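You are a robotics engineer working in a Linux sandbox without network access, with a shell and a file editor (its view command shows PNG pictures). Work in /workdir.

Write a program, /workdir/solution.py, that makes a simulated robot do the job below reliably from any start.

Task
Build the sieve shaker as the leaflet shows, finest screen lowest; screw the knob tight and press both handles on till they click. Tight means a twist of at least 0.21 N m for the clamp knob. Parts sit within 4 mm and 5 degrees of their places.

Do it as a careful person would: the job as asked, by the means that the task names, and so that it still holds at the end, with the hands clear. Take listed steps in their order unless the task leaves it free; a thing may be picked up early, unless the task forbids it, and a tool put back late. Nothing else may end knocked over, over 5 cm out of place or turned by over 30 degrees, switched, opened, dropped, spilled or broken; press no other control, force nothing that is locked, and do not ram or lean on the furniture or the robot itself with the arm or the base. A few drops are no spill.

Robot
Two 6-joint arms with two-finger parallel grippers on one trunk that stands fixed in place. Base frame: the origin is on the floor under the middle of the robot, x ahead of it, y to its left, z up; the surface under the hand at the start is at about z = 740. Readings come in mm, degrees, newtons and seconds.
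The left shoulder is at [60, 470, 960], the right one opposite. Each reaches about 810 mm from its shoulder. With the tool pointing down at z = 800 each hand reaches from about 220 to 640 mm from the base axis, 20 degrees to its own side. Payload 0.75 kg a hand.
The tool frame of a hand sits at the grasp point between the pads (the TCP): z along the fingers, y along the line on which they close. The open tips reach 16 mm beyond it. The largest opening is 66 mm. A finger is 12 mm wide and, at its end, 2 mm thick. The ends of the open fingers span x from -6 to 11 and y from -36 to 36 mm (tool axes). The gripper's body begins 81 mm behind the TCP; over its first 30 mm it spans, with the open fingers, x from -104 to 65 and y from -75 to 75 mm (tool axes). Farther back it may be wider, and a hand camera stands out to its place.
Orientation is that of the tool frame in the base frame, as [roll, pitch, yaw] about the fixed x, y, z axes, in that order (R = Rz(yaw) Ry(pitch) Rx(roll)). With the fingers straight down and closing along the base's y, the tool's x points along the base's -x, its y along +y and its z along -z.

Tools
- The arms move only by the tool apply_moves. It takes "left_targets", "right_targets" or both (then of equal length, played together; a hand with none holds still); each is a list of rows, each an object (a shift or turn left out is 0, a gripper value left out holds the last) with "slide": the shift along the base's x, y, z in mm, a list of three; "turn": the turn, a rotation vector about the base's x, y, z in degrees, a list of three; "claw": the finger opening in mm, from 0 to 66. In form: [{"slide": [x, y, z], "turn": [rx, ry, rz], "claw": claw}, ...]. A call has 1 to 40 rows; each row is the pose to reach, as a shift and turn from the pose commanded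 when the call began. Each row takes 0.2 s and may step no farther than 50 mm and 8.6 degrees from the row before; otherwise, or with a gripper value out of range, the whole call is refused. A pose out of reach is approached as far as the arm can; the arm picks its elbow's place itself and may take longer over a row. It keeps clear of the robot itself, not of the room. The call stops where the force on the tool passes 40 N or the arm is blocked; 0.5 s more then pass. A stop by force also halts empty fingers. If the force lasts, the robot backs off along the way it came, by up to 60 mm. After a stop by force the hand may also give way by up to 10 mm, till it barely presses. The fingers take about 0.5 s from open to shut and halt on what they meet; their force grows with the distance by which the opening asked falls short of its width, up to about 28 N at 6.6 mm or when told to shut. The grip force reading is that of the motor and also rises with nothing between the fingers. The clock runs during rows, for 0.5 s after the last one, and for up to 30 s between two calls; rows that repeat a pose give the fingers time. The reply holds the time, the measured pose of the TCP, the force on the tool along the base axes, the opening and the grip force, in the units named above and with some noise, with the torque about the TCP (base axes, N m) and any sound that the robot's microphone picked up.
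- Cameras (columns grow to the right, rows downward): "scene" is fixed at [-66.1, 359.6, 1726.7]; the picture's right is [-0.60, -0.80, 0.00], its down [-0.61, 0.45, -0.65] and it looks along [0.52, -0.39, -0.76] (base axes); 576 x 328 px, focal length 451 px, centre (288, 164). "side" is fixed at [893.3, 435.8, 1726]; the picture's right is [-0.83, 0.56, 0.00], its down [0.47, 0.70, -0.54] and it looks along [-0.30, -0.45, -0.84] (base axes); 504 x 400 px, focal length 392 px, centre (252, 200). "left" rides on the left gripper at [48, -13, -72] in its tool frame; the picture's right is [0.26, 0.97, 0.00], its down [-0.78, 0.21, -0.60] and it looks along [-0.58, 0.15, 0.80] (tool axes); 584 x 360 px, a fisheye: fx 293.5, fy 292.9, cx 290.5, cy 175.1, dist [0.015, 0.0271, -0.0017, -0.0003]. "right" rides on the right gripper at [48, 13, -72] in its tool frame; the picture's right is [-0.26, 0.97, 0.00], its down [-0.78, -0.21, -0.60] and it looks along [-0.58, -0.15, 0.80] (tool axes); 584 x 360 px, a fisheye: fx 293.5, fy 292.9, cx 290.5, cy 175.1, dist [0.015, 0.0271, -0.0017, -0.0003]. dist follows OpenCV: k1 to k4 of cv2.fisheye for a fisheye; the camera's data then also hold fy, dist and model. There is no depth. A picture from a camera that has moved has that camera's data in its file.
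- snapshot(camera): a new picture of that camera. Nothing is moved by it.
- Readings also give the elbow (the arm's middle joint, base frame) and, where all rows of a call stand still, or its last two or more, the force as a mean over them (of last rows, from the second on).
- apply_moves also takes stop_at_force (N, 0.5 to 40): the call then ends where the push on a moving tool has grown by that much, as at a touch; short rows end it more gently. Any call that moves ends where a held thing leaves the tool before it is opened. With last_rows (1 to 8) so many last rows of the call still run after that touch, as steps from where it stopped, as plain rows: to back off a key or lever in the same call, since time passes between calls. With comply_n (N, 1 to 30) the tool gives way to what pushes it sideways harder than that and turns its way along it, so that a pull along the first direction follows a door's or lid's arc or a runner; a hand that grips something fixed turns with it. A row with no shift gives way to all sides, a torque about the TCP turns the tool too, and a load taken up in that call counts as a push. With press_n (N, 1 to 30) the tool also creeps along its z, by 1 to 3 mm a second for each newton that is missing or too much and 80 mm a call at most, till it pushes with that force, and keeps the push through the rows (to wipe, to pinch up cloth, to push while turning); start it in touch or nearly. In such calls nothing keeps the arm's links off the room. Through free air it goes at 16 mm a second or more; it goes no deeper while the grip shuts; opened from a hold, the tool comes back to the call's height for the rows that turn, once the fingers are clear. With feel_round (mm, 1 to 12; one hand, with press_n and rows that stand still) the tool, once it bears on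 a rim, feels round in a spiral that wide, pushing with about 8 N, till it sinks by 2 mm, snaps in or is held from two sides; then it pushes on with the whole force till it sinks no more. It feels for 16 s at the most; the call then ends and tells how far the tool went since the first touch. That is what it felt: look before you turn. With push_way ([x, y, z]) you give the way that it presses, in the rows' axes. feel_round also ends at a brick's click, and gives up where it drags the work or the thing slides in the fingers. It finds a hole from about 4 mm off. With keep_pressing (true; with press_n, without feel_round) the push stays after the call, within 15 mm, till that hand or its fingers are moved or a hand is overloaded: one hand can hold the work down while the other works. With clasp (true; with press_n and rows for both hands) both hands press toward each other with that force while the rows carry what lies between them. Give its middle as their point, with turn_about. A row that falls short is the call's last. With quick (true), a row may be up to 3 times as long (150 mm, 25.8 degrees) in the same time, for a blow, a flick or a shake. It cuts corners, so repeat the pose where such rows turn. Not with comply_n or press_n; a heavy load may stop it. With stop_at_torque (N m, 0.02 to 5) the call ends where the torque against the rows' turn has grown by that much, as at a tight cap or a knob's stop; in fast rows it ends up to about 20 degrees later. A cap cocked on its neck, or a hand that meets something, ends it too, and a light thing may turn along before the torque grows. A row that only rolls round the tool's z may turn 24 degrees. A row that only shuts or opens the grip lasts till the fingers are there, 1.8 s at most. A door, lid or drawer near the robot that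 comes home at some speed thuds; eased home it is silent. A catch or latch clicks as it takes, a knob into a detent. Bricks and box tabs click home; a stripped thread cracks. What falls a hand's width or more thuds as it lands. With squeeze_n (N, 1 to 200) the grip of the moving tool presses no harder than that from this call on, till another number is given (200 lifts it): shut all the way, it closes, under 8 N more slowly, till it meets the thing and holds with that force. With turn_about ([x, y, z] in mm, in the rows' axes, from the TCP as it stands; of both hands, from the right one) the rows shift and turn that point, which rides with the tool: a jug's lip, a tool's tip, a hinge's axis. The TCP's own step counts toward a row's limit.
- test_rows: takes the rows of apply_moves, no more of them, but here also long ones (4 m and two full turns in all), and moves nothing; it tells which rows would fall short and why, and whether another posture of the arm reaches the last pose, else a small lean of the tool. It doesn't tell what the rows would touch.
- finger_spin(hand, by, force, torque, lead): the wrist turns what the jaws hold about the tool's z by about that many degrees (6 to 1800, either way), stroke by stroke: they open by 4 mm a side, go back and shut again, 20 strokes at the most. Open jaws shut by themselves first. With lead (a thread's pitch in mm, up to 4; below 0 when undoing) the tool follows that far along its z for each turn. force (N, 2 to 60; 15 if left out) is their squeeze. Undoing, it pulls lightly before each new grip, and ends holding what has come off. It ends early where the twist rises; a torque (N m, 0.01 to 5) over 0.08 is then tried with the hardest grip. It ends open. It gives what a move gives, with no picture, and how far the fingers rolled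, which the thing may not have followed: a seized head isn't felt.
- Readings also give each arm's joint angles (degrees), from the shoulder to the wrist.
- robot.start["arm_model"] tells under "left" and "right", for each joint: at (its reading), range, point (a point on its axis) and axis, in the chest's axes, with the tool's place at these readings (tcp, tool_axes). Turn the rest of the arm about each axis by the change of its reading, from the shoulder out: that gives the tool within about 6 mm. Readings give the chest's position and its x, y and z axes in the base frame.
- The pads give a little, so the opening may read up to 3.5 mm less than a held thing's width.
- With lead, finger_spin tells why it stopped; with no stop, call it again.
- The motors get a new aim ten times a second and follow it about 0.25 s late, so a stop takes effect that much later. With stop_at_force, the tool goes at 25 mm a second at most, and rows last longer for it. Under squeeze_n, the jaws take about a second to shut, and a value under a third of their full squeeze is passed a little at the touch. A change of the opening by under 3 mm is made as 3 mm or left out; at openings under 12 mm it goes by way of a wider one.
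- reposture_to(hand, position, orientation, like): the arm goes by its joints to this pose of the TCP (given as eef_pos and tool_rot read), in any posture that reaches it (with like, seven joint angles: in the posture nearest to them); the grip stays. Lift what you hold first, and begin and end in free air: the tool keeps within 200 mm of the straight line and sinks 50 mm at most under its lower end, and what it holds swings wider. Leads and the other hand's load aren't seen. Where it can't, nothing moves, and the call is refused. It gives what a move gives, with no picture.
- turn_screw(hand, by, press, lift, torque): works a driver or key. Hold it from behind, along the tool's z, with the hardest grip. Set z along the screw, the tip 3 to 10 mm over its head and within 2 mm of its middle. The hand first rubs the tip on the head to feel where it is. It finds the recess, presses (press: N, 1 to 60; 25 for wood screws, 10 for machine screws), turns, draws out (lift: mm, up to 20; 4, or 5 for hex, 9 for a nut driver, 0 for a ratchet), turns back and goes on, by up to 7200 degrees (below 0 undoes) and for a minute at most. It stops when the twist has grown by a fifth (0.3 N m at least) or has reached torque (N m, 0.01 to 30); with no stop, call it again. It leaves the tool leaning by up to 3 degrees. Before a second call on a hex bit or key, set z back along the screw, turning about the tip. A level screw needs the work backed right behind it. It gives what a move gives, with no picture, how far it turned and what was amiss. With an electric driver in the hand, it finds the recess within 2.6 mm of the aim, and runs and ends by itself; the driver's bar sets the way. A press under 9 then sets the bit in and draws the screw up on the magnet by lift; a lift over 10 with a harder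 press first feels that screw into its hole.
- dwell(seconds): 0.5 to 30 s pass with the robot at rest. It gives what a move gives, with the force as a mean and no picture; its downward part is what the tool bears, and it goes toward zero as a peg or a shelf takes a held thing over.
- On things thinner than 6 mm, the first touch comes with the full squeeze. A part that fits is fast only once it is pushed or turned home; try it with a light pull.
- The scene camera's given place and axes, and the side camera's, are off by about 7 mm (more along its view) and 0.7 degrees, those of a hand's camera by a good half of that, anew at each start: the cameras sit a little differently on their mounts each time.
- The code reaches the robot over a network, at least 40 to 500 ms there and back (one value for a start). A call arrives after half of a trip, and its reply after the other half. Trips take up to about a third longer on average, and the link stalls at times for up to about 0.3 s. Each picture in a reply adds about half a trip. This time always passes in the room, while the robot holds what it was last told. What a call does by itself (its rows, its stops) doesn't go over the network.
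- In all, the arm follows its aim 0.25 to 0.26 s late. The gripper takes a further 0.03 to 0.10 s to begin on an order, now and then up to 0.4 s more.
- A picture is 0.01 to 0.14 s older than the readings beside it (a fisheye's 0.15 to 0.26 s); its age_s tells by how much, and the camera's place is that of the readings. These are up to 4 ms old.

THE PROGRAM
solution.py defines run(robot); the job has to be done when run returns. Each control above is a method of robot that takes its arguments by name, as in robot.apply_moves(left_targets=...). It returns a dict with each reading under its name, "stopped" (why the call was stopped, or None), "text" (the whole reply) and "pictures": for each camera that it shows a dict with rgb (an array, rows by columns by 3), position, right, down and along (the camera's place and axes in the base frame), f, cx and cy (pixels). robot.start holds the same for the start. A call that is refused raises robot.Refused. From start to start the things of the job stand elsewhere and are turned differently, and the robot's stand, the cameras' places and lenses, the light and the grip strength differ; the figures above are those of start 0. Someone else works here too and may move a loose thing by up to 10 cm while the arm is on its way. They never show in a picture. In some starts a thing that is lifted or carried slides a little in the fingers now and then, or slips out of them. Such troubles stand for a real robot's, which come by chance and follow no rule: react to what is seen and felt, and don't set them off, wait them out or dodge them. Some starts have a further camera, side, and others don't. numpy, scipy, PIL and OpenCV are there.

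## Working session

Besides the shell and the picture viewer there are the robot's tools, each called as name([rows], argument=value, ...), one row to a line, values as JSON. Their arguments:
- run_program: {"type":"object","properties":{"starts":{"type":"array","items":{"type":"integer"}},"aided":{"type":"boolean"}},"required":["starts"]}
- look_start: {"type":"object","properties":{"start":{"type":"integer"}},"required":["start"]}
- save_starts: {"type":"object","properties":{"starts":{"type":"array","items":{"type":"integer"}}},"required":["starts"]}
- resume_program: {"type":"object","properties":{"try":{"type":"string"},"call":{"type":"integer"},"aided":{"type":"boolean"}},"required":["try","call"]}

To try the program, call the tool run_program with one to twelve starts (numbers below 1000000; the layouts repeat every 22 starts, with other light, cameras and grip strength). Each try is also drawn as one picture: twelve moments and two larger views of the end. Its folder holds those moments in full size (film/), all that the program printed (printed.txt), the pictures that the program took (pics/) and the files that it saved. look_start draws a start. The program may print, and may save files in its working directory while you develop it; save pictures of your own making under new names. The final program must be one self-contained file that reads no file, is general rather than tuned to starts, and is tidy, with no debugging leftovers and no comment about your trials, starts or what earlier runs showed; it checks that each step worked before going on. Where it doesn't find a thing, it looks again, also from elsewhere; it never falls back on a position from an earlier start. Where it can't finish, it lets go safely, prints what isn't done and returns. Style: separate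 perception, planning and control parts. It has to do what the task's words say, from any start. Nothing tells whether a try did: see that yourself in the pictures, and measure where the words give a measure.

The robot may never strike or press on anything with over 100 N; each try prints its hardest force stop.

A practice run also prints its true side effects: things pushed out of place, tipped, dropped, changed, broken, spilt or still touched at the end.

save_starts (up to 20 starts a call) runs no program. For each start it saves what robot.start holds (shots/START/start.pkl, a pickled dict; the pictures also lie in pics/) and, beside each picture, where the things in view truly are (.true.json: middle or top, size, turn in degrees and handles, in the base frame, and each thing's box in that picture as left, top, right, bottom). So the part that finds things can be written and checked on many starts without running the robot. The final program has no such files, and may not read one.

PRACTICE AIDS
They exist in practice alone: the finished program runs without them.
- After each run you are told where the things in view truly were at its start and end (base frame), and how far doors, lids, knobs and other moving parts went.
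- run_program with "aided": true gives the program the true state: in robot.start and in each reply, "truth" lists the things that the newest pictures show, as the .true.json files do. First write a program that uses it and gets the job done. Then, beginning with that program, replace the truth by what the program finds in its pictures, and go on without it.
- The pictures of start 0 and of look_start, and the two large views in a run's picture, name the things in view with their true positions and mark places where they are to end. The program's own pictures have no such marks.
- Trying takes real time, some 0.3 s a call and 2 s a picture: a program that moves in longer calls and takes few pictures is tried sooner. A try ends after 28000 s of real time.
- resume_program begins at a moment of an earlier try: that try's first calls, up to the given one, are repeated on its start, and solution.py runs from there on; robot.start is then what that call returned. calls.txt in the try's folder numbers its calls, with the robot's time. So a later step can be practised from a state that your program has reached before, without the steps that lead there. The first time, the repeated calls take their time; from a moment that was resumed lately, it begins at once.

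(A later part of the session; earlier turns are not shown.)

```bash
cd /workdir; cat src/c_perception.py
```

```text
# ======================================================================================
# Perception
# ======================================================================================

# Brightness, redness and yellowness (differences of logarithms) against the table's: mean and spread.
COLOURS = {"table": ((0, 0, 0), (0.28, 0.035, 0.055)),
           "board": ((0, 0.18, 0.24), (0.35, 0.04, 0.08)),
           "steel": ((0.25, -0.13, -0.1), (0.3, 0.04, 0.06)),
           "blue": ((0.2, -0.6, -0.62), (0.5, 0.18, 0.15)),
           "yellow": ((0.5, 0.03, 0.95), (0.4, 0.12, 0.35)),
           "red": ((-0.2, 0.7, -0.03), (0.5, 0.22, 0.1)),
           "green": ((0.3, -0.68, 0.31), (0.45, 0.14, 0.1)),
           "beech": ((0.35, 0.05, 0.21), (0.4, 0.06, 0.09)),
           "white": ((0.85, -0.13, -0.19), (0.2, 0.05, 0.08)),
           "black": ((-0.55, -0.14, -0.15), (0.4, 0.05, 0.08)),
           "walnut": ((-0.35, 0.14, 0.13), (0.35, 0.06, 0.08))}

# How far a pose may be off, as x, y, z and the turns about them.
ON_TABLE = np.array([5, 5, 0.7, 0.3, 0.3, 5])
BEFORE_HAND = np.array([5, 5, 2, 0.3, 0.3, 5])
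IN_HAND = np.array([2.5, 2.5, 2.5, 3, 3, 5])
KNOWN = np.array([4, 4, 3, 0.5, 0.5, 2])
SEATED = np.array([2, 2, 3, 0.3, 0.3, 5])
ASKEW = np.array([4, 4, 4, 4, 4, 5])
UNCALIBRATED = np.array([6, 6, 9, 3.5, 3.5, 5])


class View:
    """One picture from a hand camera, with the arm's joints and the held parts (shape, pose) at that time."""

    def __init__(self, picture, model, joints, opening):
        self.model, self.joints, self.opening = model, joints, opening
        self.focal = np.array([picture["f"], picture.get("fy", picture["f"])])
        self.centre = np.array([picture["cx"], picture["cy"]])
        self.bend = np.r_[np.array(picture["dist"], float)[::-1], 1.0]
        self.rgb = cv2.GaussianBlur(np.asarray(picture["rgb"], np.float32), (0, 0), 0.7)
        self.size = np.array(self.rgb.shape[1::-1])
        self.free = np.ones(self.rgb.shape[:2], np.uint8)
        self.table_tone = None
        self.held = []
        self.forget()

    def forget(self):
        """Drops what was worked out from the picture, and takes the camera's pose anew from the arm's model."""
        self._edge_maps, self._likeness = {}, None
        self.update_pose()

    def update_pose(self):
        self.pose = self.model.camera_pose(self.joints)
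        self.eye = self.pose[:3, 3]

    def lens(self, points):
        """The pixels of points given in the camera's frame."""
        off_axis = np.maximum(np.hypot(points[..., 0], points[..., 1]), 1e-9)
        angle = np.minimum(np.arctan2(off_axis, points[..., 2]), 1.6)
        return points[..., :2] * (angle * np.polyval(self.bend, angle * angle) / off_axis)[..., None] * self.focal + self.centre

    def pixels(self, points):
        return self.lens((points - self.eye) @ self.pose[:3, :3])

    def pixels_and_normals(self, points, tangents):
        pixels = self.pixels(points)
        along = self.pixels(points + 0.05 * tangents) - pixels
        along /= np.maximum(np.linalg.norm(along, axis=-1, keepdims=True), 1e-9)
        return pixels, along[..., ::-1] * (-1, 1)

    def _cells(self, pixels):
        cells = np.clip(np.rint(pixels), 0, self.size - 1).astype(int)
        return cells[..., 1], cells[..., 0]

    def shows(self, pixels):
        return self.free[self._cells(pixels)] > 0

    def mask_robot(self, other_arm):
        """Marks the picture's rim, the hand's own fingers and the other arm's balls as unusable."""
        self.free[:] = 0
        self.free[2:-2, 2:-2] = 1
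        for piece in (FINGER_OUTLINE[:, :2], FINGER_OUTLINE[:, 1:3], FINGER_OUTLINE[:, 2:]):
            for corners in both_fingers(piece.reshape(-1, 3), self.opening):
                filled = np.linspace(corners[:, None], corners[None], 5).reshape(-1, 3)
                outline = cv2.convexHull(np.rint(self.lens(apply(inverse(self.model.seat()), filled))).astype(np.int32))
                cv2.fillConvexPoly(self.free, outline, 0)
        local = apply(inverse(self.pose), other_arm[:, :3])
        for point, pixel, radius in zip(local, self.lens(local), other_arm[:, 3]):
            if point[2] > 0:
                cv2.circle(self.free, tuple(int(c) for c in pixel), int(self.focal[0] * max(radius, 5) / norm(point)), 0, -1)
        self.free = cv2.erode(self.free, np.ones((5, 5), np.uint8))

    def tones(self):
        red, green, blue = np.log(self.rgb + 4).transpose(2, 0, 1)
        return np.dstack([green, red - green, green - blue])

    def table_tones(self):
        """The tones at places where the table is to be seen."""
        places = np.mgrid[340:720:8, -560:400:8, TABLE:TABLE + 1].reshape(3, -1).T
        pixels = self.pixels(places)
        return self.tones()[self._cells(pixels[self.shows(pixels)])]

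    def likeness(self, colour, pixels):
        """How likely it is that the pixels have this colour rather than another."""
        if self._likeness is None:
            tones = self.tones() - np.float32(self.table_tone)
            chances = {name: np.exp(-0.5 * (((tones - np.float32(mean)) / np.float32(spread)) ** 2).sum(2)) / np.float32(np.prod(spread))
                       for name, (mean, spread) in COLOURS.items()}
            total = sum(chances.values()) + 0.3
            self._likeness = {name: np.uint8(255 * chance / total + 0.5) * self.free for name, chance in chances.items()}
        return self._likeness[colour][self._cells(pixels)] / 255

    @staticmethod
    def _contrasts(rgb):
        return np.stack([rgb.mean(-1), 2 * (rgb[..., 0] - rgb[..., 1]), 2 * (rgb[..., 1] - rgb[..., 2])], -1)

    def edgeness(self, pixels, normals, blur):
        """From 0 to 1: how clearly an edge runs across these normals near these pixels."""
        if not self._edge_maps:
            image = self._contrasts(np.log(self.rgb + 25))
            dx, dy = (cv2.Sobel(image, cv2.CV_32F, *order, scale=1 / 8) for order in ((1, 0), (0, 1)))
            xx, xy, yy = (cv2.GaussianBlur((a * b).sum(2), (0, 0), 1.0) for a, b in ((dx, dx), (dx, dy), (dy, dy)))
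            ways = [(np.cos(k * np.pi / 8), np.sin(k * np.pi / 8)) for k in range(8)]
            across = np.array([c * c * xx + 2 * c * s * xy + s * s * yy for c, s in ways], np.float32)
            self._edge_maps[0] = np.uint8(255 * np.clip((3 * across - 2 * (xx + yy)) / (xx + yy + 0.03 ** 2), 0, 1)) * self.free
        if blur not in self._edge_maps:
            self._edge_maps[blur] = np.array([cv2.GaussianBlur(layer, (0, 0), blur) for layer in self._edge_maps[0]])
        way = np.rint(np.arctan2(normals[..., 1], normals[..., 0]) * 8 / np.pi).astype(int) % 8
        return self._edge_maps[blur][(way, *self._cells(pixels))] / 255

    def nearest_edges(self, pixels, normals, reach):
        """The offset along each normal of the best edge within reach, and a weight for it."""
        offsets = np.arange(-reach - 1, reach + 1.01, 0.5)
        profile = 0
        for aside in (-1, 0, 1):
            grid = np.float32((pixels + aside * normals[:, ::-1] * (-1, 1))[:, None] + normals[:, None] * offsets[:, None])
            profile = profile + cv2.remap(self.rgb, grid[..., 0], grid[..., 1], cv2.INTER_CUBIC, borderMode=cv2.BORDER_REPLICATE) / 3
        profile = self._contrasts(profile) / (profile.mean((1, 2), keepdims=True) + 25)
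        slope = np.linalg.norm(profile[:, 2:] - profile[:, :-2], axis=2)
        before, here, after, offsets = slope[:, :-2], slope[:, 1:-1], slope[:, 2:], offsets[2:-2]
        merit = np.where((here >= after) & (here > before), np.sqrt(here) * np.exp(-(offsets / reach) ** 2), 0)
        best = (np.arange(len(pixels)), merit.argmax(1))
        refined = 0.25 * (before - after)[best] / np.minimum((before - 2 * here + after)[best], -1e-9)
        return offsets[best[1]] + np.clip(refined, -0.5, 0.5), (merit[best] > 0) * here[best] / (here[best] + 0.04)


FINGER_EDGES = (((9.0, -0.1, 15.0), (-0.9, -0.1, 15.1), 4, 45), ((-0.9, -0.1, 15.1), (-21.7, 5.65, -41.9), 24, 33),
                ((8.6, 2.3, 15.35), (18.3, 23.1, -33.1), 24, 0), ((2.9, 2.0, -4.6), (10.4, 5.9, -42.3), 16, 45))


def measure_seat(model, views):
    """Finds how the camera sits on the hand from the fingers' edges in its pictures."""
    outlines = []
    for view in views:
        view.free[:] = 1
        groups = [(line_points(*both_fingers(np.array([first, last]), view.opening)[finger], count))
                  for first, last, count, least_opening in FINGER_EDGES for finger in (0, 1)
                  if view.opening >= least_opening or (finger == 0) != (model.sign > 0)]
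        outlines.append([np.vstack(part) for part in zip(*groups)])

    def project(view, outline, step):
        view.pose = pose(model.drawn_seat[:3, 3] + step[:3], turn(step[3:]) @ model.drawn_seat[:3, :3])
        view.eye = view.pose[:3, 3]
        return view.pixels_and_normals(*outline)

    shifts = np.mgrid[-10:10.1, -10:10.1, -10:10.1].reshape(3, -1).T
    merit = -0.0003 * (shifts ** 2).sum(1)
    for view, (points, tangents) in zip(views, outlines):
        seen = project(view, (points - shifts[:, None], tangents), np.zeros(6))
        merit += view.edgeness(*seen, 3).mean(1) / len(views)
    step, spread = np.r_[shifts[merit.argmax()], 0, 0, 0], model.ERROR_SPREAD[model.SEAT]
    for reach in (8, 6, 4, 3, 2, 2):
        information, pull = np.diag(spread ** -2.0), -step / spread ** 2
        for view, outline in zip(views, outlines):
            pixels, normals = project(view, outline, step)
            offsets, weights = view.nearest_edges(pixels, normals, reach)
            weights = weights ** 2 / (1 + (5 * offsets / reach) ** 2) ** 2 * ((pixels > 4) & (pixels < view.size - 5)).all(1) / 4
            slopes = np.array([((project(view, outline, step + 0.01 * e)[0] - pixels) * normals).sum(1) / 0.01 for e in np.eye(6)])
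            information, pull = information + (slopes * weights) @ slopes.T, pull + slopes @ (weights * offsets)
        step = step + np.linalg.solve(information, pull)
    model.error[model.SEAT] = step
    for view in views:
        view.forget()


class Fit:
    """A pose found in a picture, with how well edges and colour bear it out."""

    def __init__(self, found, edges=0.0, colour=0.0, seen=0.0, information=None, pull=None):
        self.pose, self.edges, self.colour, self.seen = found, edges, colour, seen
        self.information, self.pull = information, pull

    @property
    def merit(self):
        return self.edges + 0.5 * self.colour


Edges = collections.namedtuple("Edges", "points tangents own seen")


def visible_edges(view, members, frame, others):
    """The edges, in the given frame, of a rigid group of (shape, pose in that frame); `own` marks the first member's."""
    eye = apply(inverse(frame), view.eye)
    found = []
    for index, (shape, seat) in enumerate(members):
        points, tangents = shape.edges(apply(inverse(seat), eye))
        points, tangents = apply(seat, points), tangents @ seat[:3, :3].T
        keep = np.ones(len(points), bool)
        for other, (body, place) in enumerate(members):
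            keep &= ~body.hides(apply(inverse(place), points), apply(inverse(place), eye), -0.25 if other == index else -0.1)
        found.append((points[keep], tangents[keep], np.full(keep.sum(), index == 0)))
    points, tangents, own = (np.concatenate(part) for part in zip(*found))
    world = apply(frame, points)
    keep = view.shows(view.pixels(world))
    for body, place in others:
        keep &= ~body.hides(apply(inverse(place), world), apply(inverse(place), view.eye), 1.0)
    return Edges(points[keep], tangents[keep], own[keep], keep.mean())


def thinned(edges, count):
    """So many points with their tangents, half of them the first member's where it has enough."""
    order = np.random.default_rng(0).permutation(len(edges.points))
    own, rest = order[edges.own[order]], order[~edges.own[order]]
    some = np.r_[own[:count // 2], rest, own[count // 2:]][:count]
    return edges.points[some], edges.tangents[some]


def colour_match(view, thing, places, axes):
    """How much more the thing's colour shows on it than around it, were it at these places with these axes."""
    up = np.broadcast_to(axes[..., 2], places.shape)
    across = np.cross(up, axes[..., 0] if thing.shape is BASE else view.eye - places)
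    across /= np.linalg.norm(across, axis=1, keepdims=True)
    facing = np.stack([np.cross(across, up), across, up], 1)
    shares = []
    for points, colours in ((thing.shape.skin, {thing.colour}), (thing.shape.around, {thing.colour, "white"})):
        pixels = view.pixels(places[:, None] + points @ facing)
        shares.append(sum(view.likeness(colour, pixels) for colour in colours).sum(1)
                      / np.maximum(view.shows(pixels).sum(1), 0.6 * len(points)))
    return shares[0] - shares[1]


def fit(view, thing, guess, spread, others=(), riders=()):
    """Fits a thing (with the things that ride on it) to a picture, starting from a guessed pose."""
    members = [(thing.shape, np.eye(4))] + list(riders)
    edges = visible_edges(view, members, guess, others)
    if len(edges.points) < 12:
        return Fit(guess)
    frame = nudged(guess, scatter_search(view, thing, guess, spread, *thinned(edges, 120)))
    pixel = norm(view.eye - frame[:3, 3]) / view.focal[0]
    for reach in (4, 3, 2, 1.5):
        reach *= max(1.0, 0.5 / pixel)
        points, tangents, own, seen = visible_edges(view, members, frame, others)
        if len(points) < 12:
            return Fit(guess)
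        pixels, normals = view.pixels_and_normals(apply(frame, points), tangents @ frame[:3, :3].T)
        offsets, strengths = view.nearest_edges(pixels, normals, reach)
        shifts = np.array([((view.pixels(apply(frame, points + 0.01 * e)) - pixels) * normals).sum(1) / 0.01 for e in np.eye(3)]).T
        slopes = np.c_[shifts, np.radians(np.cross(points, shifts))]
        step, strayed = np.zeros(6), difference(guess, frame)
        for _ in range(3):
            left = offsets - slopes @ step
            weights = strengths ** 2 / (1 + (2.5 * left / reach) ** 2) ** 2 / max(1.0, 0.5 / pixel) ** 2
            information = (slopes.T * weights) @ slopes
            step = np.linalg.solve(information + np.diag(spread ** -2.0), slopes.T @ (weights * offsets) - strayed / spread ** 2)
        frame = nudged(frame, step)
    clarity = view.edgeness(*view.pixels_and_normals(apply(frame, points), tangents @ frame[:3, :3].T), 0)
    clarity = min(clarity.mean(), clarity[own].mean() if own.sum() >= 20 else 1)
    colour = colour_match(view, thing, frame[None, :3, 3], frame[:3, :3])[0]
    return Fit(frame, clarity, colour, seen, information, slopes.T @ (weights * (offsets - slopes @ step)))


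def scatter_search(view, thing, guess, spread, points, tangents):
    """The nudge of the guess under which the edges and the colour agree best with the picture."""
    chance = np.random.default_rng(0)
    spread = spread * [1, 1, 1, 1, 1, thing.shape.period > 0]
    best = np.zeros((1, 6))
    for blur, scale, count, keep in ((3, 1.2, 700, 14), (2, 0.35, 400, 6), (1.2, 0.12, 200, 1)):
        steps = np.vstack([best, best[chance.integers(len(best), size=count)] + chance.normal(size=(count, 6)) * spread * scale])
        merit = agreement(view, thing, guess, steps, points, tangents, blur) - 0.002 * ((steps / np.maximum(spread, 1e-6)) ** 2).sum(1)
        best = steps[np.argsort(-merit)[:keep]]
    return np.r_[best[0, :5], wrapped(best[0, 5], thing.shape.period or 360)]


def agreement(view, thing, guess, steps, points, tangents, blur):
    """How well edges and colour agree with the picture under each of these nudges of the guess."""
    places, axes = apply(guess, steps[:, :3]), guess[:3, :3] @ Rotation.from_rotvec(steps[:, 3:], degrees=True).as_matrix()
    rows = axes.transpose(0, 2, 1)
    edges = view.edgeness(*view.pixels_and_normals(places[:, None] + points @ rows, tangents @ rows), blur).mean(1)
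    return edges + 0.15 * colour_match(view, thing, places, axes)


def candidates(view, thing, count, heights=(0,)):
    """Poses at these heights over the table at which the picture's colours suggest the thing."""
    pitch = 4 if thing.shape.radius < 30 else 12 if thing.shape is BASE else 7
    places = np.vstack([np.mgrid[290:880:pitch, -720:560:pitch, TABLE:TABLE + 1].reshape(3, -1).T + height * UP for height in heights])
    pixels = view.pixels(places + thing.shape.skin[:, 2].mean() * UP)
    places = places[(np.linalg.norm(places - view.eye, axis=1) < 680) & ((pixels > 0) & (pixels < view.size)).all(1)]
    if not len(places):
        return []
    if thing.shape is BASE:
        headings = np.arange(-180, 0, 10.0)
        merits = np.array([colour_match(view, thing, places, about_z(heading)) for heading in headings])
        merit, headings = merits.max(0), headings[merits.argmax(0)]
    else:
        merit, headings = colour_match(view, thing, places, np.eye(3)), np.zeros(len(places))
    found = []
    while len(found) < count and merit.max() > 0.12:
        best = merit.argmax()
        found.append(pose(places[best], about_z(headings[best])))
        merit[np.linalg.norm(places - places[best], axis=1) < max(thing.shape.radius, 30)] = 0
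    return found


class Sighting:
    """Where a thing lay relative to a hand camera, kept for calibrating the arm."""

    def __init__(self, view, thing, found):
        self.model, self.joints, self.thing = view.model, view.joints, thing
        information = found.information + np.diag(np.array([30, 30, 30, 8, 8, 8.0]) ** -2)
        self.seen = inverse(view.pose) @ nudged(found.pose, np.linalg.solve(information, found.pull))
        slack = 0.4 + 0.002 * norm(self.seen[:3, 3])
        covariance = 2 * np.linalg.inv(information) + np.diag(np.array([slack] * 3 + [0.35] * 3) ** 2)
        self.whiten = np.linalg.cholesky(np.linalg.inv(covariance)).T

    def misfit(self, camera, stand):
        """The weighted gap to a thing that stands on the table at x, y and heading."""
        found = camera @ self.seen
        heading = bearing(found[:, 0])
        heading += wrapped(stand[2] - heading, 180) if self.thing.shape is BASE else 0
        return self.whiten @ difference(found, pose((stand[0], stand[1], TABLE), about_z(heading)))


def calibrate(models, sightings, rounds):
    """Fits the arms' errors so that all sightings put each thing at one place, flat on the table."""
    count = ArmModel.SEAT.start
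    things = list(dict.fromkeys(sighting.thing for sighting in sightings))
    stands = np.zeros((len(things), 3))
    for index, thing in enumerate(things):
        seen = [s.model.camera_pose(s.joints) @ s.seen for s in sightings if s.thing is thing]
        stands[index] = *np.median([found[:2, 3] for found in seen], 0), bearing(seen[-1][:, 0])
    spread = np.r_[np.tile(ArmModel.ERROR_SPREAD[:count], len(models)), np.full(stands.size, 1e3)]
    for remaining in range(rounds, 0, -1):
        information = np.diag(spread ** -2.0)
        pull = -np.r_[np.concatenate([model.error[:count] for model in models]), np.zeros(stands.size)] / spread ** 2
        cameras = {}
        for s in sightings:
            if id(s.joints) not in cameras:
                tweaks = np.vstack([0 * s.model.error, 0.01 * np.eye(len(s.model.error))[:count]])
                cameras[id(s.joints)] = [s.model.camera_pose(s.joints, s.model.error + tweak) for tweak in tweaks]
            camera, *tweaked = cameras[id(s.joints)]
            stand = stands[things.index(s.thing)]
            gap = s.misfit(camera, stand)
            slopes = (np.array([s.misfit(other, stand) for other in tweaked] + [s.misfit(camera, stand + e) for e in 0.01 * np.eye(3)]) - gap) / 0.01
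            cells = np.r_[models.index(s.model) * count + np.arange(count), len(models) * count + 3 * things.index(s.thing) + np.arange(3)]
            weight = 1 / (1 + gap @ gap / (3.0 * remaining) ** 2)
            information[np.ix_(cells, cells)] += weight * slopes @ slopes.T
            pull[cells] -= weight * slopes @ gap
        step = np.linalg.solve(information, pull)
        for index, model in enumerate(models):
            model.error[:count] += step[index * count:(index + 1) * count]
        stands += step[len(models) * count:].reshape(-1, 3)


class World:
    """What the hand cameras have shown of the parts."""

    CELL = 5.0
    CORNER = np.array([200.0, -800.0])

    def __init__(self, models):
        self.models = models
        self.base = Thing("base", BASE, "board")
        self.screens = [Thing(f"{grade} screen", SCREEN, colour)
                        for grade, colour in (("fine", "blue"), ("medium", "yellow"), ("coarse", "red"))]
        self.cover, self.pan = Thing("cover", COVER, "green"), Thing("pan", PAN, "steel")
        self.hoops = [Thing("hoop", HOOP, "beech") for _ in range(3)]
        self.washer, self.knob = Thing("washer", WASHER, "white"), Thing("knob", KNOB, "black")
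        self.handles = [Thing("handle", HANDLE, "walnut") for _ in range(2)]
        self.things = [*self.screens, self.cover, self.base, *self.hoops, self.pan, self.washer, self.knob, *self.handles]
        self.sightings = []
        self.table_tones = {}
        self.leaflet_distance = np.full((160, 300), 1e3, np.float32)

    def located(self, besides=()):
        return [thing for thing in self.things if thing.pose is not None and thing not in besides]

    def riders(self):
        return [thing for thing in self.things if thing.on_base is not None]

    def put(self, thing, frame):
        thing.pose = frame
        if thing is self.base:
            for rider in self.riders():
                rider.pose = frame @ rider.on_base

    def stand_base(self, frame, anchor=(0, 0, 0)):
        """Stands the base upright, keeping this point of it where a measured pose has it."""
        level = upright(frame)
        self.put(self.base, shifted(level, apply(frame, anchor) - apply(level, anchor)))

    def attach(self, thing, on_base):
        thing.on_base, thing.pose = on_base, self.base.pose @ on_base

    def members(self, thing):
        """What moves with a thing, as (shape, pose on it)."""
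        return [(ROD, np.eye(4))] + [(rider.shape, rider.on_base) for rider in self.riders()] if thing is self.base else []

    def fit(self, view, thing, guess, spread):
        """Fits a thing, allowing for what hides it; the base is fitted with all that is on it."""
        others = self.located([thing] + (self.riders() if thing is self.base else []))
        spread = spread * [1, 1, 1, 1, 1, 4 if thing is self.knob else 1]
        return fit(view, thing, guess, spread, [(other.shape, other.pose) for other in others] + view.held, self.members(thing))

    @staticmethod
    def credible(thing, found, least_seen=0.3):
        plain = thing.shape in (PAN, KNOB, BASE)
        return found.seen >= least_seen and found.edges >= (0.33 if plain else 0.42) and found.merit >= (0.5 if plain else 0.6)

    def track(self, view, thing, spread=BEFORE_HAND):
        """Looks for a thing near where it was; tells whether it is there."""
        stands = thing.stands
        found = self.fit(view, thing, upright(thing.pose), spread) if stands else self.fit(view, thing, thing.pose, ASKEW)
        if self.credible(thing, found):
            self.put(thing, upright(found.pose, min(found.pose[2, 3], TABLE + 5)) if stands else found.pose)
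        return self.credible(thing, found)

    def fit_base(self, view):
        """Fits the base with all that is on it, near where it was or else as far off as it may have been moved."""
        base, level = self.base, upright(self.base.pose)
        fits = [self.fit(view, base, level, BEFORE_HAND)]
        if fits[0].edges < 0.48:
            steps, guesses = np.mgrid[-114:115:6, -114:115:6, :1, :1, :1, :1].reshape(6, -1).T, []
            for guess in (spun(level, angle) for angle in range(-90, 90, 6)):
                edges = visible_edges(view, [(BASE, np.eye(4))] + self.members(base), guess, [])
                if len(edges.points) >= 12:
                    merit = agreement(view, base, guess, steps, *thinned(edges, 90), 3)
                    guesses.append((merit.max(), nudged(guess, steps[merit.argmax()])))
            fits += [self.fit(view, base, guess, BEFORE_HAND) for _, guess in sorted(guesses, key=lambda pair: -pair[0])[:5]]
        return max(fits, key=lambda found: found.edges * min(found.seen, 0.5))

    def fit_seated(self, view, thing, seat):
        """Fits the base and a part near its seat in one picture; the part is askew where that fits clearly better."""
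        guess = pose(seat, upright(inverse(self.base.pose) @ thing.pose)[:3, :3])
        base = self.fit(view, self.base, self.base.pose, KNOWN)
        if base.edges < 0.43 or base.seen < 0.1:
            return Fit(None)
        self.stand_base(base.pose, seat)
        level, askew = (self.fit(view, thing, base.pose @ guess, spread) for spread in (SEATED, ASKEW))
        found = askew if askew.edges > level.edges + 0.05 else level
        found.pose = self.base.pose @ inverse(base.pose) @ found.pose
        return found

    def is_taken(self, thing, frame):
        """Whether another thing is known to stand where this one would."""
        core = apply(frame, np.vstack([ring_points(0.5 * min(thing.shape.radius, 60), 5, 8)[0], [(0, 0, 5)]]))
        return any((other.shape.distance(apply(inverse(other.pose), core)) < 0).any()
                   or norm(other.place - frame[:3, 3]) < min(other.shape.radius, 55) for other in self.located([thing]))

    def search(self, views, thing):
        """Looks for a thing all over the table in these pictures; returns the fits of the place that most agree on."""
        hits = []
        for view in views:
            guesses = [guess for guess in candidates(view, thing, 7) if not self.is_taken(thing, guess)]
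            for guess in guesses[:3]:
                found = self.fit(view, thing, guess, ON_TABLE)
                if self.credible(thing, found, 0.5) and not self.is_taken(thing, found.pose) and self.leaflet_gap(found.pose[:2, 3]) > 0:
                    hits.append((view, found))
        groups = [dict(hit for hit in hits if norm(hit[1].pose[:2, 3] - centre.pose[:2, 3]) < 7) for _, centre in hits]
        group = max(groups, key=lambda group: sum(found.merit ** 3 * found.seen for found in group.values()), default={})
        if group:
            best = max(group, key=lambda view: group[view].seen / norm(view.eye - group[view].pose[:3, 3]))
            self.put(thing, upright(group[best].pose))
        return group

    def survey(self, views):
        """Finds all the parts, and calibrates the arms further on each large one."""
        self.first_calibration(views)
        self.map_leaflet(views)
        for thing in self.things:
            fits = self.search(views, thing)
            if fits and thing.shape.radius > 40:
                self.sightings += [Sighting(view, thing, found) for view, found in fits.items() if found.seen > 0.55 and found.edges > 0.45]
                self.recalibrate(views, 2)
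        for thing in self.located():
            for view in sorted(views, key=lambda view: -norm(view.eye - thing.place))[-4:]:
                self.track(view, thing, ON_TABLE)

    def first_calibration(self, views):
        """Calibrates the arms on the brightly coloured discs, which can be found while the cameras are far off."""
        for model in self.models:
            own = [view for view in views if view.model is model]
            self.table_tones[model] = np.median(np.vstack([view.table_tones() for view in own]), 0)
        for view in views:
            view.table_tone = self.table_tones[view.model]
            for thing in self.screens + [self.cover]:
                fits = [fit(view, thing, guess, UNCALIBRATED) for guess in candidates(view, thing, 2, range(-54, 55, 18))]
                found = max(fits, key=lambda found: found.merit, default=Fit(None))
                if found.seen > 0.6 and found.edges > 0.52 and found.colour > 0.5:
                    self.sightings.append(Sighting(view, thing, found))
        self.recalibrate(views, 5)

    def recalibrate(self, views, rounds):
        if self.sightings:
            calibrate(self.models, self.sightings, rounds)
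        for view in views:
            view.update_pose()

    def map_leaflet(self, views):
        """Marks the ground that shows as white paper in most of the pictures."""
        cells = np.indices(self.leaflet_distance.shape).transpose(1, 2, 0) * self.CELL + self.CORNER
        places = np.dstack([cells, np.full(cells.shape[:2], TABLE)])
        paper = shown = 0
        for view in views:
            pixels = view.pixels(places)
            paper, shown = paper + view.likeness("white", pixels), shown + view.shows(pixels)
        covered = cv2.morphologyEx(np.uint8((paper > 0.6 * shown) & (shown > 1)), cv2.MORPH_CLOSE, np.ones((5, 5), np.uint8))
        count, labels, stats, _ = cv2.connectedComponentsWithStats(covered * (cells[..., 0] > 600).astype(np.uint8))
        if count > 1:
            ground = np.ones(covered.shape, np.uint8)
            cv2.fillConvexPoly(ground, cv2.convexHull(cv2.findNonZero(np.uint8(labels == 1 + stats[1:, cv2.CC_STAT_AREA].argmax()))), 0)
            self.leaflet_distance = self.CELL * cv2.distanceTransform(ground, cv2.DIST_L2, 5)

    def leaflet_gap(self, points):
        cells = np.clip(np.rint((points[..., :2] - self.CORNER) / self.CELL), 0, np.array(self.leaflet_distance.shape) - 1).astype(int)
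        return self.leaflet_distance[cells[..., 0], cells[..., 1]]
```

```bash
cd /workdir; cat src/d_planning.py src/e_control.py
```

```text
# ======================================================================================
# Planning
# ======================================================================================

class Hold:
    """How a part is held: the tool's point `pad` meets it at `height`, and `aside` from its axis.

    A grip is the fingers' lean and the side of the axis; the fingers close along the part's x.
    """

    def __init__(self, pad, height, width, leans, aside=0.0, standoff=70.0):
        self.pad, self.height, self.width, self.leans, self.aside = np.array(pad, float), height, width, leans, aside
        self.opening, self.standoff = width + 20, standoff
        self.grips = list(itertools.product(leans, (-1, 1) if aside else (0,)))

    def tool(self, frame, grip):
        """The tool's pose on a part that has this pose."""
        lean, side = grip
        axes = tool_axes(90, lean)
        return frame @ pose(np.array([-side * self.aside, 0, self.height]) - axes @ self.pad, axes)


HOLDS = {PAN: Hold((4, 0, 7), 20.5, 20, (53, 56, 50, 44, 36)),
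         SCREEN: Hold((4, 0, 7), 22, 22, (45, 52, 38, 58, 30)),
         COVER: Hold((4, 0, 7), 21.5, 31, (45, 52, 38, 58, 30)),
         HOOP: Hold((4, 0, 7), 20, 5.5, (45, 52, 38, 58, 30), aside=52.2),
         WASHER: Hold((6, 0, 11), 7, 28, (38, 45, 30, 20)),
         KNOB: Hold((0, 0, 9), 22, 33, (0, 20, 35, 48), standoff=50),
         HANDLE: Hold((4, 0, 7), 36, 27, (45, 52, 38, 60, 30, 20))}
PEG_HOLD = Hold((4, 0, 9), BASE.PEG_TOP - 7, 8, (40, 30, 48, 20))
FINGERTIP_PRESS = Hold((4, 0, 15.3), HANDLE.height, -20, (0, 8, 16, 24), standoff=30)
UPRIGHT_GRIP = (0, 0)
LIFT = 30.0

Choice = collections.namedtuple("Choice", "cost frame")


class Socket:
    """A part's place on the rod or on a peg: the height of its foot there, and how deep its bore lies over its foot."""

    def __init__(self, seat, recess=0.0, centre=(0.0, 0.0), top=BASE.ROD_TOP):
        self.seat, self.entry, self.centre, self.top = seat, top - recess, centre, top
        self.part = None

    def at(self, height):
        return np.array([*self.centre, height])


def facing(place, heading):
    """The upright pose of a part that the fingers take along this heading."""
    return pose(place, about_z(heading - 90))


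def eased(rows):
    """Shares of a way, one a row, that start and end slowly."""
    time = np.linspace(0, 1, int(1.3 * rows) + 2)[1:]
    return time - 0.5 * np.sin(2 * np.pi * time) / (2 * np.pi)


def leg(model, first, last, step):
    """Joint readings, one a row, that take the tool straight where the wrist allows it, and else along an arc."""
    ends = model.read_pose(first), model.read_pose(last)
    way = difference(*ends)
    rows = max(norm(way[:3]) / step, norm(way[3:]) / 6, abs(last - first).max() / 10)
    path = [model.read_joints(blend(*ends, share)) for share in eased(rows)]
    if min(map(model.room, path)) > min(model.room(first), model.room(last), 0) - 4 and abs(np.diff([first] + path, axis=0)).max() < 22:
        return path
    arc = [model.read_pose(first + share * (last - first)) for share in np.linspace(0, 1, 5)]
    moves = np.array([difference(one, other) for one, other in zip(arc, arc[1:])])
    rows = max(rows, 4 * np.linalg.norm(moves[:, :3], axis=1).max() / step, 4 * np.linalg.norm(moves[:, 3:], axis=1).max() / 6)
    return list(first + eased(rows)[:, None] * (last - first))


class Planner:
    """Chooses holds, free spots, viewpoints and paths that keep clear of all that the world holds."""

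    MARGIN = 25.0
    SCREWING_REACH = 520.0

    def __init__(self, world):
        self.world = world

    def gaps(self, balls, besides=(), other_arm=None):
        """For each set of balls, its clearance from the table, the leaflet, each near thing and the other arm."""
        points, radii = balls[..., :3], balls[..., 3]
        distances = [points[..., 2] - TABLE, self.world.leaflet_gap(points) - 5]
        for thing in self.world.located(besides):
            if (np.linalg.norm(points[..., :2] - thing.place[:2], axis=-1) - radii).min() < thing.shape.radius + 100:
                distances.append(thing.shape.distance(apply(inverse(thing.pose), points)))
        if other_arm is not None:
            some = np.vstack([other_arm[other_arm[:, 3] > 1], other_arm[other_arm[:, 3] <= 1][::6]])
            distances.append((np.linalg.norm(points[..., None, :] - some[:, :3], axis=-1) - some[:, 3]).min(-1) - 20)
        return (np.array(distances) - radii).min(-1)

    def cost(self, model, tools, hand, besides=(), other_arm=None):
        """Zero where the arm reaches these poses with room all round; infinite where it cannot take them."""
        joints = [model.joints_for(tool) for tool in tools]
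        room = min(map(model.room, joints))
        if room < 0:
            return np.inf
        gaps = self.gaps(np.array([arm_balls(model, stop, hand) for stop in joints]), besides, other_arm).min(1)
        if gaps.min() < 0.5:
            return np.inf
        return (np.maximum(14 - gaps, 0) ** 2).sum() / 12 + max(12 - room, 0) ** 2 / 20

    def rise(self, thing, frame):
        """How far a thing has to be lifted from this pose to come free of the rod and the pegs."""
        foot = apply(inverse(self.world.base.pose), frame[:3, 3])
        posts = [((0, 0), BASE.ROD_TOP)] + [(peg, BASE.PEG_TOP) for peg in BASE.pegs]
        return LIFT + max([0] + [top - foot[2] for centre, top in posts if norm(foot[:2] - centre) < thing.shape.radius])

    def choices(self, model, thing, frame, grips=None, hold=None, spins=None):
        """For each grip, the best turn of the thing about its axis for the hand to take it from this pose or leave it there."""
        hold = hold or HOLDS[thing.shape]
        hand = gripper_balls(model, hold.opening)
        ahead = bearing((direction(bearing(frame[:3, 3] - model.shoulder)) - 3 * UP) @ frame[:3, :3]) - 90
        swings = np.arange(-80, 81, 10) if spins is None else wrapped(spins - ahead)
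        heights = np.arange(self.rise(thing, frame) if hold is not FINGERTIP_PRESS else 0, 0, -35)
        best = {}
        for grip, swing in itertools.product(hold.grips if grips is None else grips, swings):
            tool = hold.tool(spun(frame, ahead + swing), grip)
            stops = [backed(tool, share * hold.standoff) for share in (0, 0.5, 1)] + [shifted(tool, height * UP) for height in heights]
            cost = self.cost(model, stops, hand, [thing]) + (swing / 40) ** 2 + 0.5 * hold.leans.index(grip[0])
            if cost < best.get(grip, (np.inf,))[0]:
                best[grip] = Choice(cost, spun(frame, ahead + swing))
        return best

    def picks(self, model, thing, grips=None):
        """The ways to take a thing from where it is; a standing knob is taken by its flats."""
        flats = np.arange(0, 360, 60) if thing.shape is KNOB and tilt(thing.pose) < 30 else None
        return self.choices(model, thing, upright(thing.pose) if thing.stands else thing.pose, grips, spins=flats)

    def mounts(self, model, thing, socket):
        """The ways to lower a thing onto its socket; the knob has to lie along the wrist's roll."""
        seat = pose(apply(self.world.base.pose, socket.at(socket.seat)))
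        return self.choices(model, thing, seat, [UPRIGHT_GRIP] if thing.shape is KNOB else None)

    @staticmethod
    def common_grip(takes, leaves):
        """The cheapest grip that serves at both ends, with its cost."""
        return min(((takes[grip].cost + leaves[grip].cost, grip) for grip in takes if grip in leaves), default=(np.inf, None))

    def free_spots(self, thing, near, keep_clear=()):
        """Places on the table with room for the thing, the roomier and the nearer to the given point first."""
        spots = np.mgrid[390:680:15, -600:400:15, TABLE:TABLE + 1].reshape(3, -1).T
        bodies = [(other.shape, other.pose) for other in self.world.located([thing])] + list(keep_clear)
        room = np.min([self.world.leaflet_gap(spots)] + [shape.distance(apply(inverse(frame), spots + 5 * UP)) for shape, frame in bodies], 0)
        room -= thing.shape.radius
        penalty = np.linalg.norm(spots[:, :2] - near[:2], axis=1) + 4 * np.maximum(45 - room, 0)
        penalty[room < 10] = np.inf
        while np.isfinite(penalty.min()):
            spot = spots[penalty.argmin()]
            yield pose(spot)
            penalty[np.linalg.norm(spots - spot, axis=1) < 25] = np.inf

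    def shift(self, model, thing, taker, wanted, keep_clear=()):
        """How one arm can set the thing where the taker gets it with a wanted grip: cost, grip and new pose."""
        takes, found = self.picks(model, thing), []
        near = (model.shoulder + taker.shoulder) / 2 + ((340, 60, 0) if model is not taker else (400, 150 * model.sign, 0))
        for spot in itertools.islice(self.free_spots(thing, near, keep_clear), 30 if takes else 0):
            leaves = self.choices(model, thing, spot, list(takes))
            cost, grip = self.common_grip(takes, leaves)
            if grip is not None:
                cost += self.common_grip(self.choices(taker, thing, spot, list(wanted)), wanted)[0]
            if np.isfinite(cost):
                found.append((cost, grip, leaves[grip].frame))
            if len(found) == 3:
                break
        return min(found, key=lambda way: way[0], default=(np.inf, None, None))

    def rake(self, model, thing):
        """Tool poses that set the shut fingertips on a wide thing's near rim and draw it nearer, or None."""
        _, radius, _, rim = thing.shape.solids[0]
        hand, others, ways = gripper_balls(model, 0), self.world.located([thing]), []
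        for veer, lean, swing, length in itertools.product((0, -30, 30), (50, 57, 42), (0, 25, -25, 45, -45), (80, 45)):
            heading = bearing(thing.place - model.shoulder) + veer
            pull, axes = -direction(heading), tool_axes(heading + swing, lean)
            tool = pose(thing.place + (radius - 11) * pull + (rim - 2) * UP - axes @ FINGERTIP_PRESS.pad, axes)
            tools = [shifted(tool, shift) for shift in (35 * UP, 0, length * pull, length * pull + 35 * UP)]
            end = thing.place + length * pull + 5 * UP
            if all(other.shape.distance(apply(inverse(other.pose), end)) > thing.shape.radius for other in others):
                ways.append((self.cost(model, tools, hand, [thing]) + abs(veer) / 10 - length / 10, tools))
        cost, tools = min(ways, key=lambda way: way[0], default=(np.inf, None))
        return tools if np.isfinite(cost) and radius > 40 else None

    def viewpoints(self, model, target, distance, dip, other_arm):
        """Poses from which the hand's camera looks down at the target between the open fingers."""
        hand = gripper_balls(model, 66)
        for swing in (0, 25, -25, 50, -50):
            heading = bearing(target - model.shoulder) + swing
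            sight = about_z(heading) @ about_y(dip)[:, 0]
            axes = tool_axes(heading + 9 * model.sign, 62 - dip)
            tools = [pose(target - (distance + more) * sight - axes @ model.seat()[:3, 3], axes) for more in range(0, 300, 30)]
            yield from itertools.islice((tool for tool in tools if self.cost(model, [tool], hand, (), other_arm) < 3), 1)

    @staticmethod
    def raised(model, joints, height, back):
        """The joints that hold the tool at least this high and this much nearer to the shoulder, or nearer still if need be."""
        tool = model.true_pose(joints)
        inward = -direction(bearing(tool[:3, 3] - model.shoulder))
        for more in range(0, 160, 20):
            found = model.joints_for(shifted(tool, max(height - tool[2, 3], 0) * UP + (back + more) * inward))
            if model.room(found) > 0:
                return found
        return joints

    def detours(self, model, start, goal):
        """Lists of stops between start and goal, the shortest first."""
        yield []
        for height, back in ((880, 0), (930, 0), (930, 50), (980, 0), (980, 60), (1030, 0), (1030, 80)):
            up, over = self.raised(model, start, height, back), self.raised(model, goal, height, 0)
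            yield from ([up], [over], [up, over])
            if back:
                yield [up, self.raised(model, goal, height, back)]
        chance = np.random.default_rng(0)
        for _ in range(30):
            up, over = (self.raised(model, end, chance.uniform(820, 1060), chance.uniform(0, 80)) for end in (start, goal))
            yield [up, np.clip((up + over) / 2 + chance.normal((0, -10, 10, 0, 0, 0), 12), model.LOW, model.HIGH), over]

    def route(self, model, start, goal, hand, other_arm, step):
        """Rows of joints for a short way with a margin all round, or None; near its ends the margin may be less."""
        def rows(stops, step):
            return [joints for first, last in zip(stops, stops[1:]) for joints in leg(model, first, last, step)]

        best = (np.inf, None)
        for vias in self.detours(model, start, goal):
            stops = [start, *vias, goal]
            path = [start] + rows(stops, 20)
            places = np.array([model.read_pose(joints)[:3, 3] for joints in path])
            length = np.linalg.norm(np.diff(places, axis=0), axis=1).sum()
            if length > best[0] - 30:
                continue
            gaps = self.gaps(np.array([arm_balls(model, joints, hand) for joints in path]), (), other_arm)
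            from_start, from_goal = (np.linalg.norm(places - end, axis=1) for end in places[[0, -1]])
            needed = np.minimum(np.minimum(gaps[:, :1] + 0.2 * from_start, gaps[:, -1:] + 0.2 * from_goal) - 1.5, self.MARGIN)
            lack = np.maximum(needed - gaps, 0)
            if (lack < np.maximum(0.5 * needed, 2)).all():
                best = min(best, (length + 40 * lack.max(), stops), key=lambda way: way[0])
                if not lack.any() and len(vias) < 2:
                    break
        return best[1] and rows(best[1], step)

    def near_peg(self, model):
        base = self.world.base
        return min((apply(base.pose, [*peg, 0]) for peg in BASE.pegs), key=lambda peg: norm(peg - model.shoulder))

    def towed(self, peg, pull):
        """The poses through which the base trails when a peg is pulled along a line."""
        frame = self.world.base.pose
        on_base = apply(inverse(frame), peg)
        poses = []
        for share in np.linspace(0, 1, int(norm(pull) / 20) + 2)[1:]:
            tail = apply(frame, -on_base)
            axes = about_z(bearing(peg + share * pull - tail) - bearing(on_base))
            frame = pose(peg + share * pull - axes @ on_base, axes)
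            poses.append(frame)
        return poses

    def tow(self, model):
        """How to pull the base to where an upright hand reaches the knob: hand poses, swept poses, things in the way."""
        base = self.world.base
        peg, hand = self.near_peg(model), gripper_balls(model, PEG_HOLD.opening)
        loose = self.world.located([base] + self.world.riders())
        outline = BASE.edges(UP * 1e4)[0][:, :2]
        outline = np.c_[outline, np.full(len(outline), 5)]
        ways = []
        for end in np.mgrid[440:660:20, -560:-200:20, TABLE:TABLE + 1].reshape(3, -1).T:
            swept = self.towed(peg, end - peg)
            reach = norm((swept[-1][:3, 3] - model.shoulder)[:2])
            rim = np.array([apply(frame, outline) for frame in swept])
            if not 440 < reach < self.SCREWING_REACH or rim[..., 0].min() < 350:
                continue
            if self.world.leaflet_gap(rim).min() < min(12, self.world.leaflet_gap(rim[0]).min()) or self.world.leaflet_gap(swept[-1][:3, 3]) < 150:
                continue
            blocking = [thing for thing in loose if min(BASE.distance(apply(inverse(frame), thing.place + 5 * UP)) for frame in swept)
                        < thing.shape.radius + 14]
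            askew = abs(wrapped(bearing(swept[-1][:, 0]) - bearing(swept[-1][:3, 3] - model.shoulder) - 90, 180))
            ways.append((10 * len(blocking) + askew / 8 + norm(end - peg) / 40, end, swept, blocking))
        best = (np.inf, None, None, None)
        for penalty, end, swept, blocking in sorted(ways, key=lambda way: way[0])[:12]:
            for grip, swing in itertools.product(PEG_HOLD.grips, range(-30, 46, 15)):
                places = np.linspace(peg, end, len(swept) + 1)
                tools = [PEG_HOLD.tool(facing(place, bearing(place - model.shoulder) + swing), grip) for place in places]
                cost = penalty + (swing / 40) ** 2 + self.cost(model, [tools[0], backed(tools[0], PEG_HOLD.standoff)], hand, blocking)
                if cost < best[0]:
                    cost += self.cost(model, tools[::2] + [backed(tools[-1], PEG_HOLD.standoff)], hand, blocking + [base] + self.world.riders())
                if cost < best[0]:
                    best = (cost, tools, swept, blocking)
        return best[1:]


# ======================================================================================
# Control: moving an arm
# ======================================================================================

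class Trouble(Exception):
    """A step did not work."""


class Link:
    """Calls the robot and keeps its newest readings."""

    def __init__(self, robot):
        self.robot = robot
        self.readings = robot.start
        self.clicked = False

    def call(self, name, **arguments):
        try:
            self.readings = getattr(self.robot, name)(**arguments)
        except self.robot.Refused as refusal:
            raise Trouble(f"the robot refused {name}: {refusal}")
        self.clicked |= any("heard" in line and ("snap" in line or "click" in line) for line in self.readings["text"].splitlines())
        return self.readings

    def picture(self, camera):
        return self.robot.snapshot(camera=camera)["pictures"][camera]


class Arm:
    """Moves one arm to true poses, allowing for the sag and the friction of its joints."""

    SAG = np.array([0.0, 0.135, 0.13, 0.6, 0.2, 0.0])
    FRICTION = np.array([0.08, 0.3, 0.3, 0.17, 0.18, 0.2])
    FRICTION_BY_LOAD = np.array([0.0, 0.05, 0.02, 0.0, 0.0, 0.0])

    def __init__(self, link, side):
        self.link, self.side = link, side
        self.model = ArmModel(side)
        self.aim = self.read_pose()
        self.aim_known = self.shut = False
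        self.load = self.load_grip = self.load_pose = None

    def reading(self, name):
        return self.link.readings[f"{self.side}_{name}"]

    def read_pose(self):
        return pose(self.reading("eef_pos"), Rotation.from_euler("xyz", self.reading("tool_rot"), degrees=True).as_matrix())

    def joints(self):
        return self.model.read_joints(self.read_pose())

    def pose(self):
        return self.model.true_pose(self.joints())

    def width(self):
        return float(self.reading("width"))

    def holds(self):
        """Whether the fingers are still shut on their load."""
        return self.width() > 0.5 * HOLDS[self.load.shape].width - 1

    def held(self):
        """The pose of the load."""
        return self.pose() @ self.load_pose

    def carrying(self, frame):
        """The tool's pose that gives the load this pose."""
        return frame @ inverse(self.load_pose)

    def twist(self):
        """The torque about the vertical that the hand meets, in N m."""
        return float(self.reading("wrist_torque")[2])

    def hand_balls(self, opening=None):
        """Balls in the tool's frame for the hand and for what it holds."""
        balls = gripper_balls(self.model, self.width() if opening is None else opening)
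        if self.load is None:
            return balls
        shape = self.load.shape
        rims = np.vstack([ring_points(shape.radius - 2, height, int(6 + shape.radius / 3))[0] for height in (2, shape.height / 2)]
                         + [ring_points(0.6 * shape.radius, 2, 12)[0], [(0, 0, 2)]])
        return np.vstack([balls, np.c_[apply(self.load_pose, rims), np.full(len(rims), 2)]])

    def balls(self):
        return arm_balls(self.model, self.joints(), gripper_balls(self.model, self.width()))

    def _aim_for(self, joints, sense, push=0.0):
        load = self.model.weight_torques(joints) + self.model.push_torques(joints, push * UP)
        lead = sense * (self.FRICTION + self.FRICTION_BY_LOAD * abs(load)) - self.SAG * load
        return self.model.read_pose(joints + lead)

    def anchor(self):
        """In free air: commands the present pose outright, since rows count from the commanded one."""
        if not self.aim_known:
            aim = self._aim_for(self.joints(), 0)
            self.link.call("reposture_to", hand=self.side, position=aim[:3, 3].tolist(), like=list(self.reading("joint angles")),
                           orientation=Rotation.from_matrix(aim[:3, :3]).as_euler("xyz", degrees=True).tolist())
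            self.aim, self.aim_known = aim, True

    def lose_aim(self):
        self.aim, self.aim_known = self._aim_for(self.joints(), 0), False

    def send(self, aims, claw=None, **options):
        """Plays commanded poses, one a row."""
        for first in range(0, len(aims), 40):
            batch = aims[first:first + 40]
            rows = [{"slide": (aim[:3, 3] - self.aim[:3, 3]).tolist(), "turn": turn_of(aim[:3, :3] @ self.aim[:3, :3].T).tolist()}
                    for aim in batch]
            if claw is not None:
                rows, self.shut = [dict(row, claw=float(claw)) for row in rows], claw == 0
            reply = self.link.call("apply_moves", **{self.side + "_targets": rows}, **options)
            if reply["stopped"]:
                self.lose_aim()
                raise Trouble(f"the {self.side} arm was stopped: {reply['stopped']}")
            self.aim, self.aim_known = batch[-1], self.aim_known and "out of reach" not in reply["text"]

    def follow(self, path, claw=None, rest=1, relax=False):
        """Runs through joint readings, one a row.  Relaxed, it ends with no strain against friction."""
        aims, previous, last_aim, sense = [], self.joints(), self.aim, np.zeros(6)
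        for joints in path:
            # A joint has to be led by its friction; one that stands already right is left alone.
            moving = abs(joints - previous) > 0.03
            sense = np.where(moving, np.sign(joints - previous), sense)
            previous = np.where(moving, joints, previous)
            aim = self._aim_for(joints, sense)
            step = difference(last_aim, aim)
            pieces = int(np.ceil(max(norm(step[:3]) / 48, norm(step[3:]) / 8.2, 1)))
            aims += [blend(last_aim, aim, (k + 1) / pieces) for k in range(pieces)]
            last_aim = aim
        self.send(aims + [last_aim] * rest + ([self._aim_for(path[-1], 0)] if relax else []), claw)

    def trace(self, tools, **options):
        """Runs through true poses, one a row; returns by how much it misses the last."""
        path = [self.model.joints_for(tool) for tool in tools]
        if min(self.model.room(joints) for joints in path) < -7:
            raise Trouble(f"the way leaves the {self.side} arm's reach")
        self.follow(path, **options)
        return self.pose()[:3, 3] - tools[-1][:3, 3]

    def glide(self, tool, step=14.0, **options):
        """Moves along a straight line."""
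        here = self.pose()
        way = difference(here, tool)
        rows = int(max(norm(way[:3]) / step, norm(way[3:]) / 4)) + 1
        return self.trace([blend(here, tool, (k + 1) / rows) for k in range(rows)], **options)

    def settle(self, tool, step=14.0):
        """Goes to a pose in free air, and once more if it ends off it."""
        if norm(self.glide(tool, step, relax=True)) > 1.5:
            self.glide(tool, relax=True)

    def spiral(self, tool, first, last, radius, rows):
        """Sinks from one height over the pose to another in widening circles, so that a part finds its way in."""
        share = np.arange(1, rows + 1) / rows
        radii = radius * np.minimum(1.15 * share, 1) * (share < 1)
        return self.trace([shifted(tool, radii[k] * direction(60 * k) + (first + (last - first) * share[k]) * UP) for k in range(rows)])

    def press(self, tool, forces):
        """Bears straight down at a pose with each of these forces in turn, one a row."""
        joints = self.model.joints_for(tool)
        self.send([self._aim_for(joints, 0, force) for force in forces])

    def roll(self, angle, step=23.5, **options):
        """Turns the last joint alone."""
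        rows = int(abs(angle) / step) + 1
        self.send([self.aim @ pose(axes=about_z(angle * (k + 1) / rows)) for k in range(rows)], **options)

    def grip(self, opening, rows=2):
        self.send([self.aim] * rows, opening)
        return self.width()

    def let_go(self, opening):
        """Takes the strain off the arm where it stands, and opens the fingers."""
        self.follow([self.joints()], rest=0)
        self.grip(opening)
```

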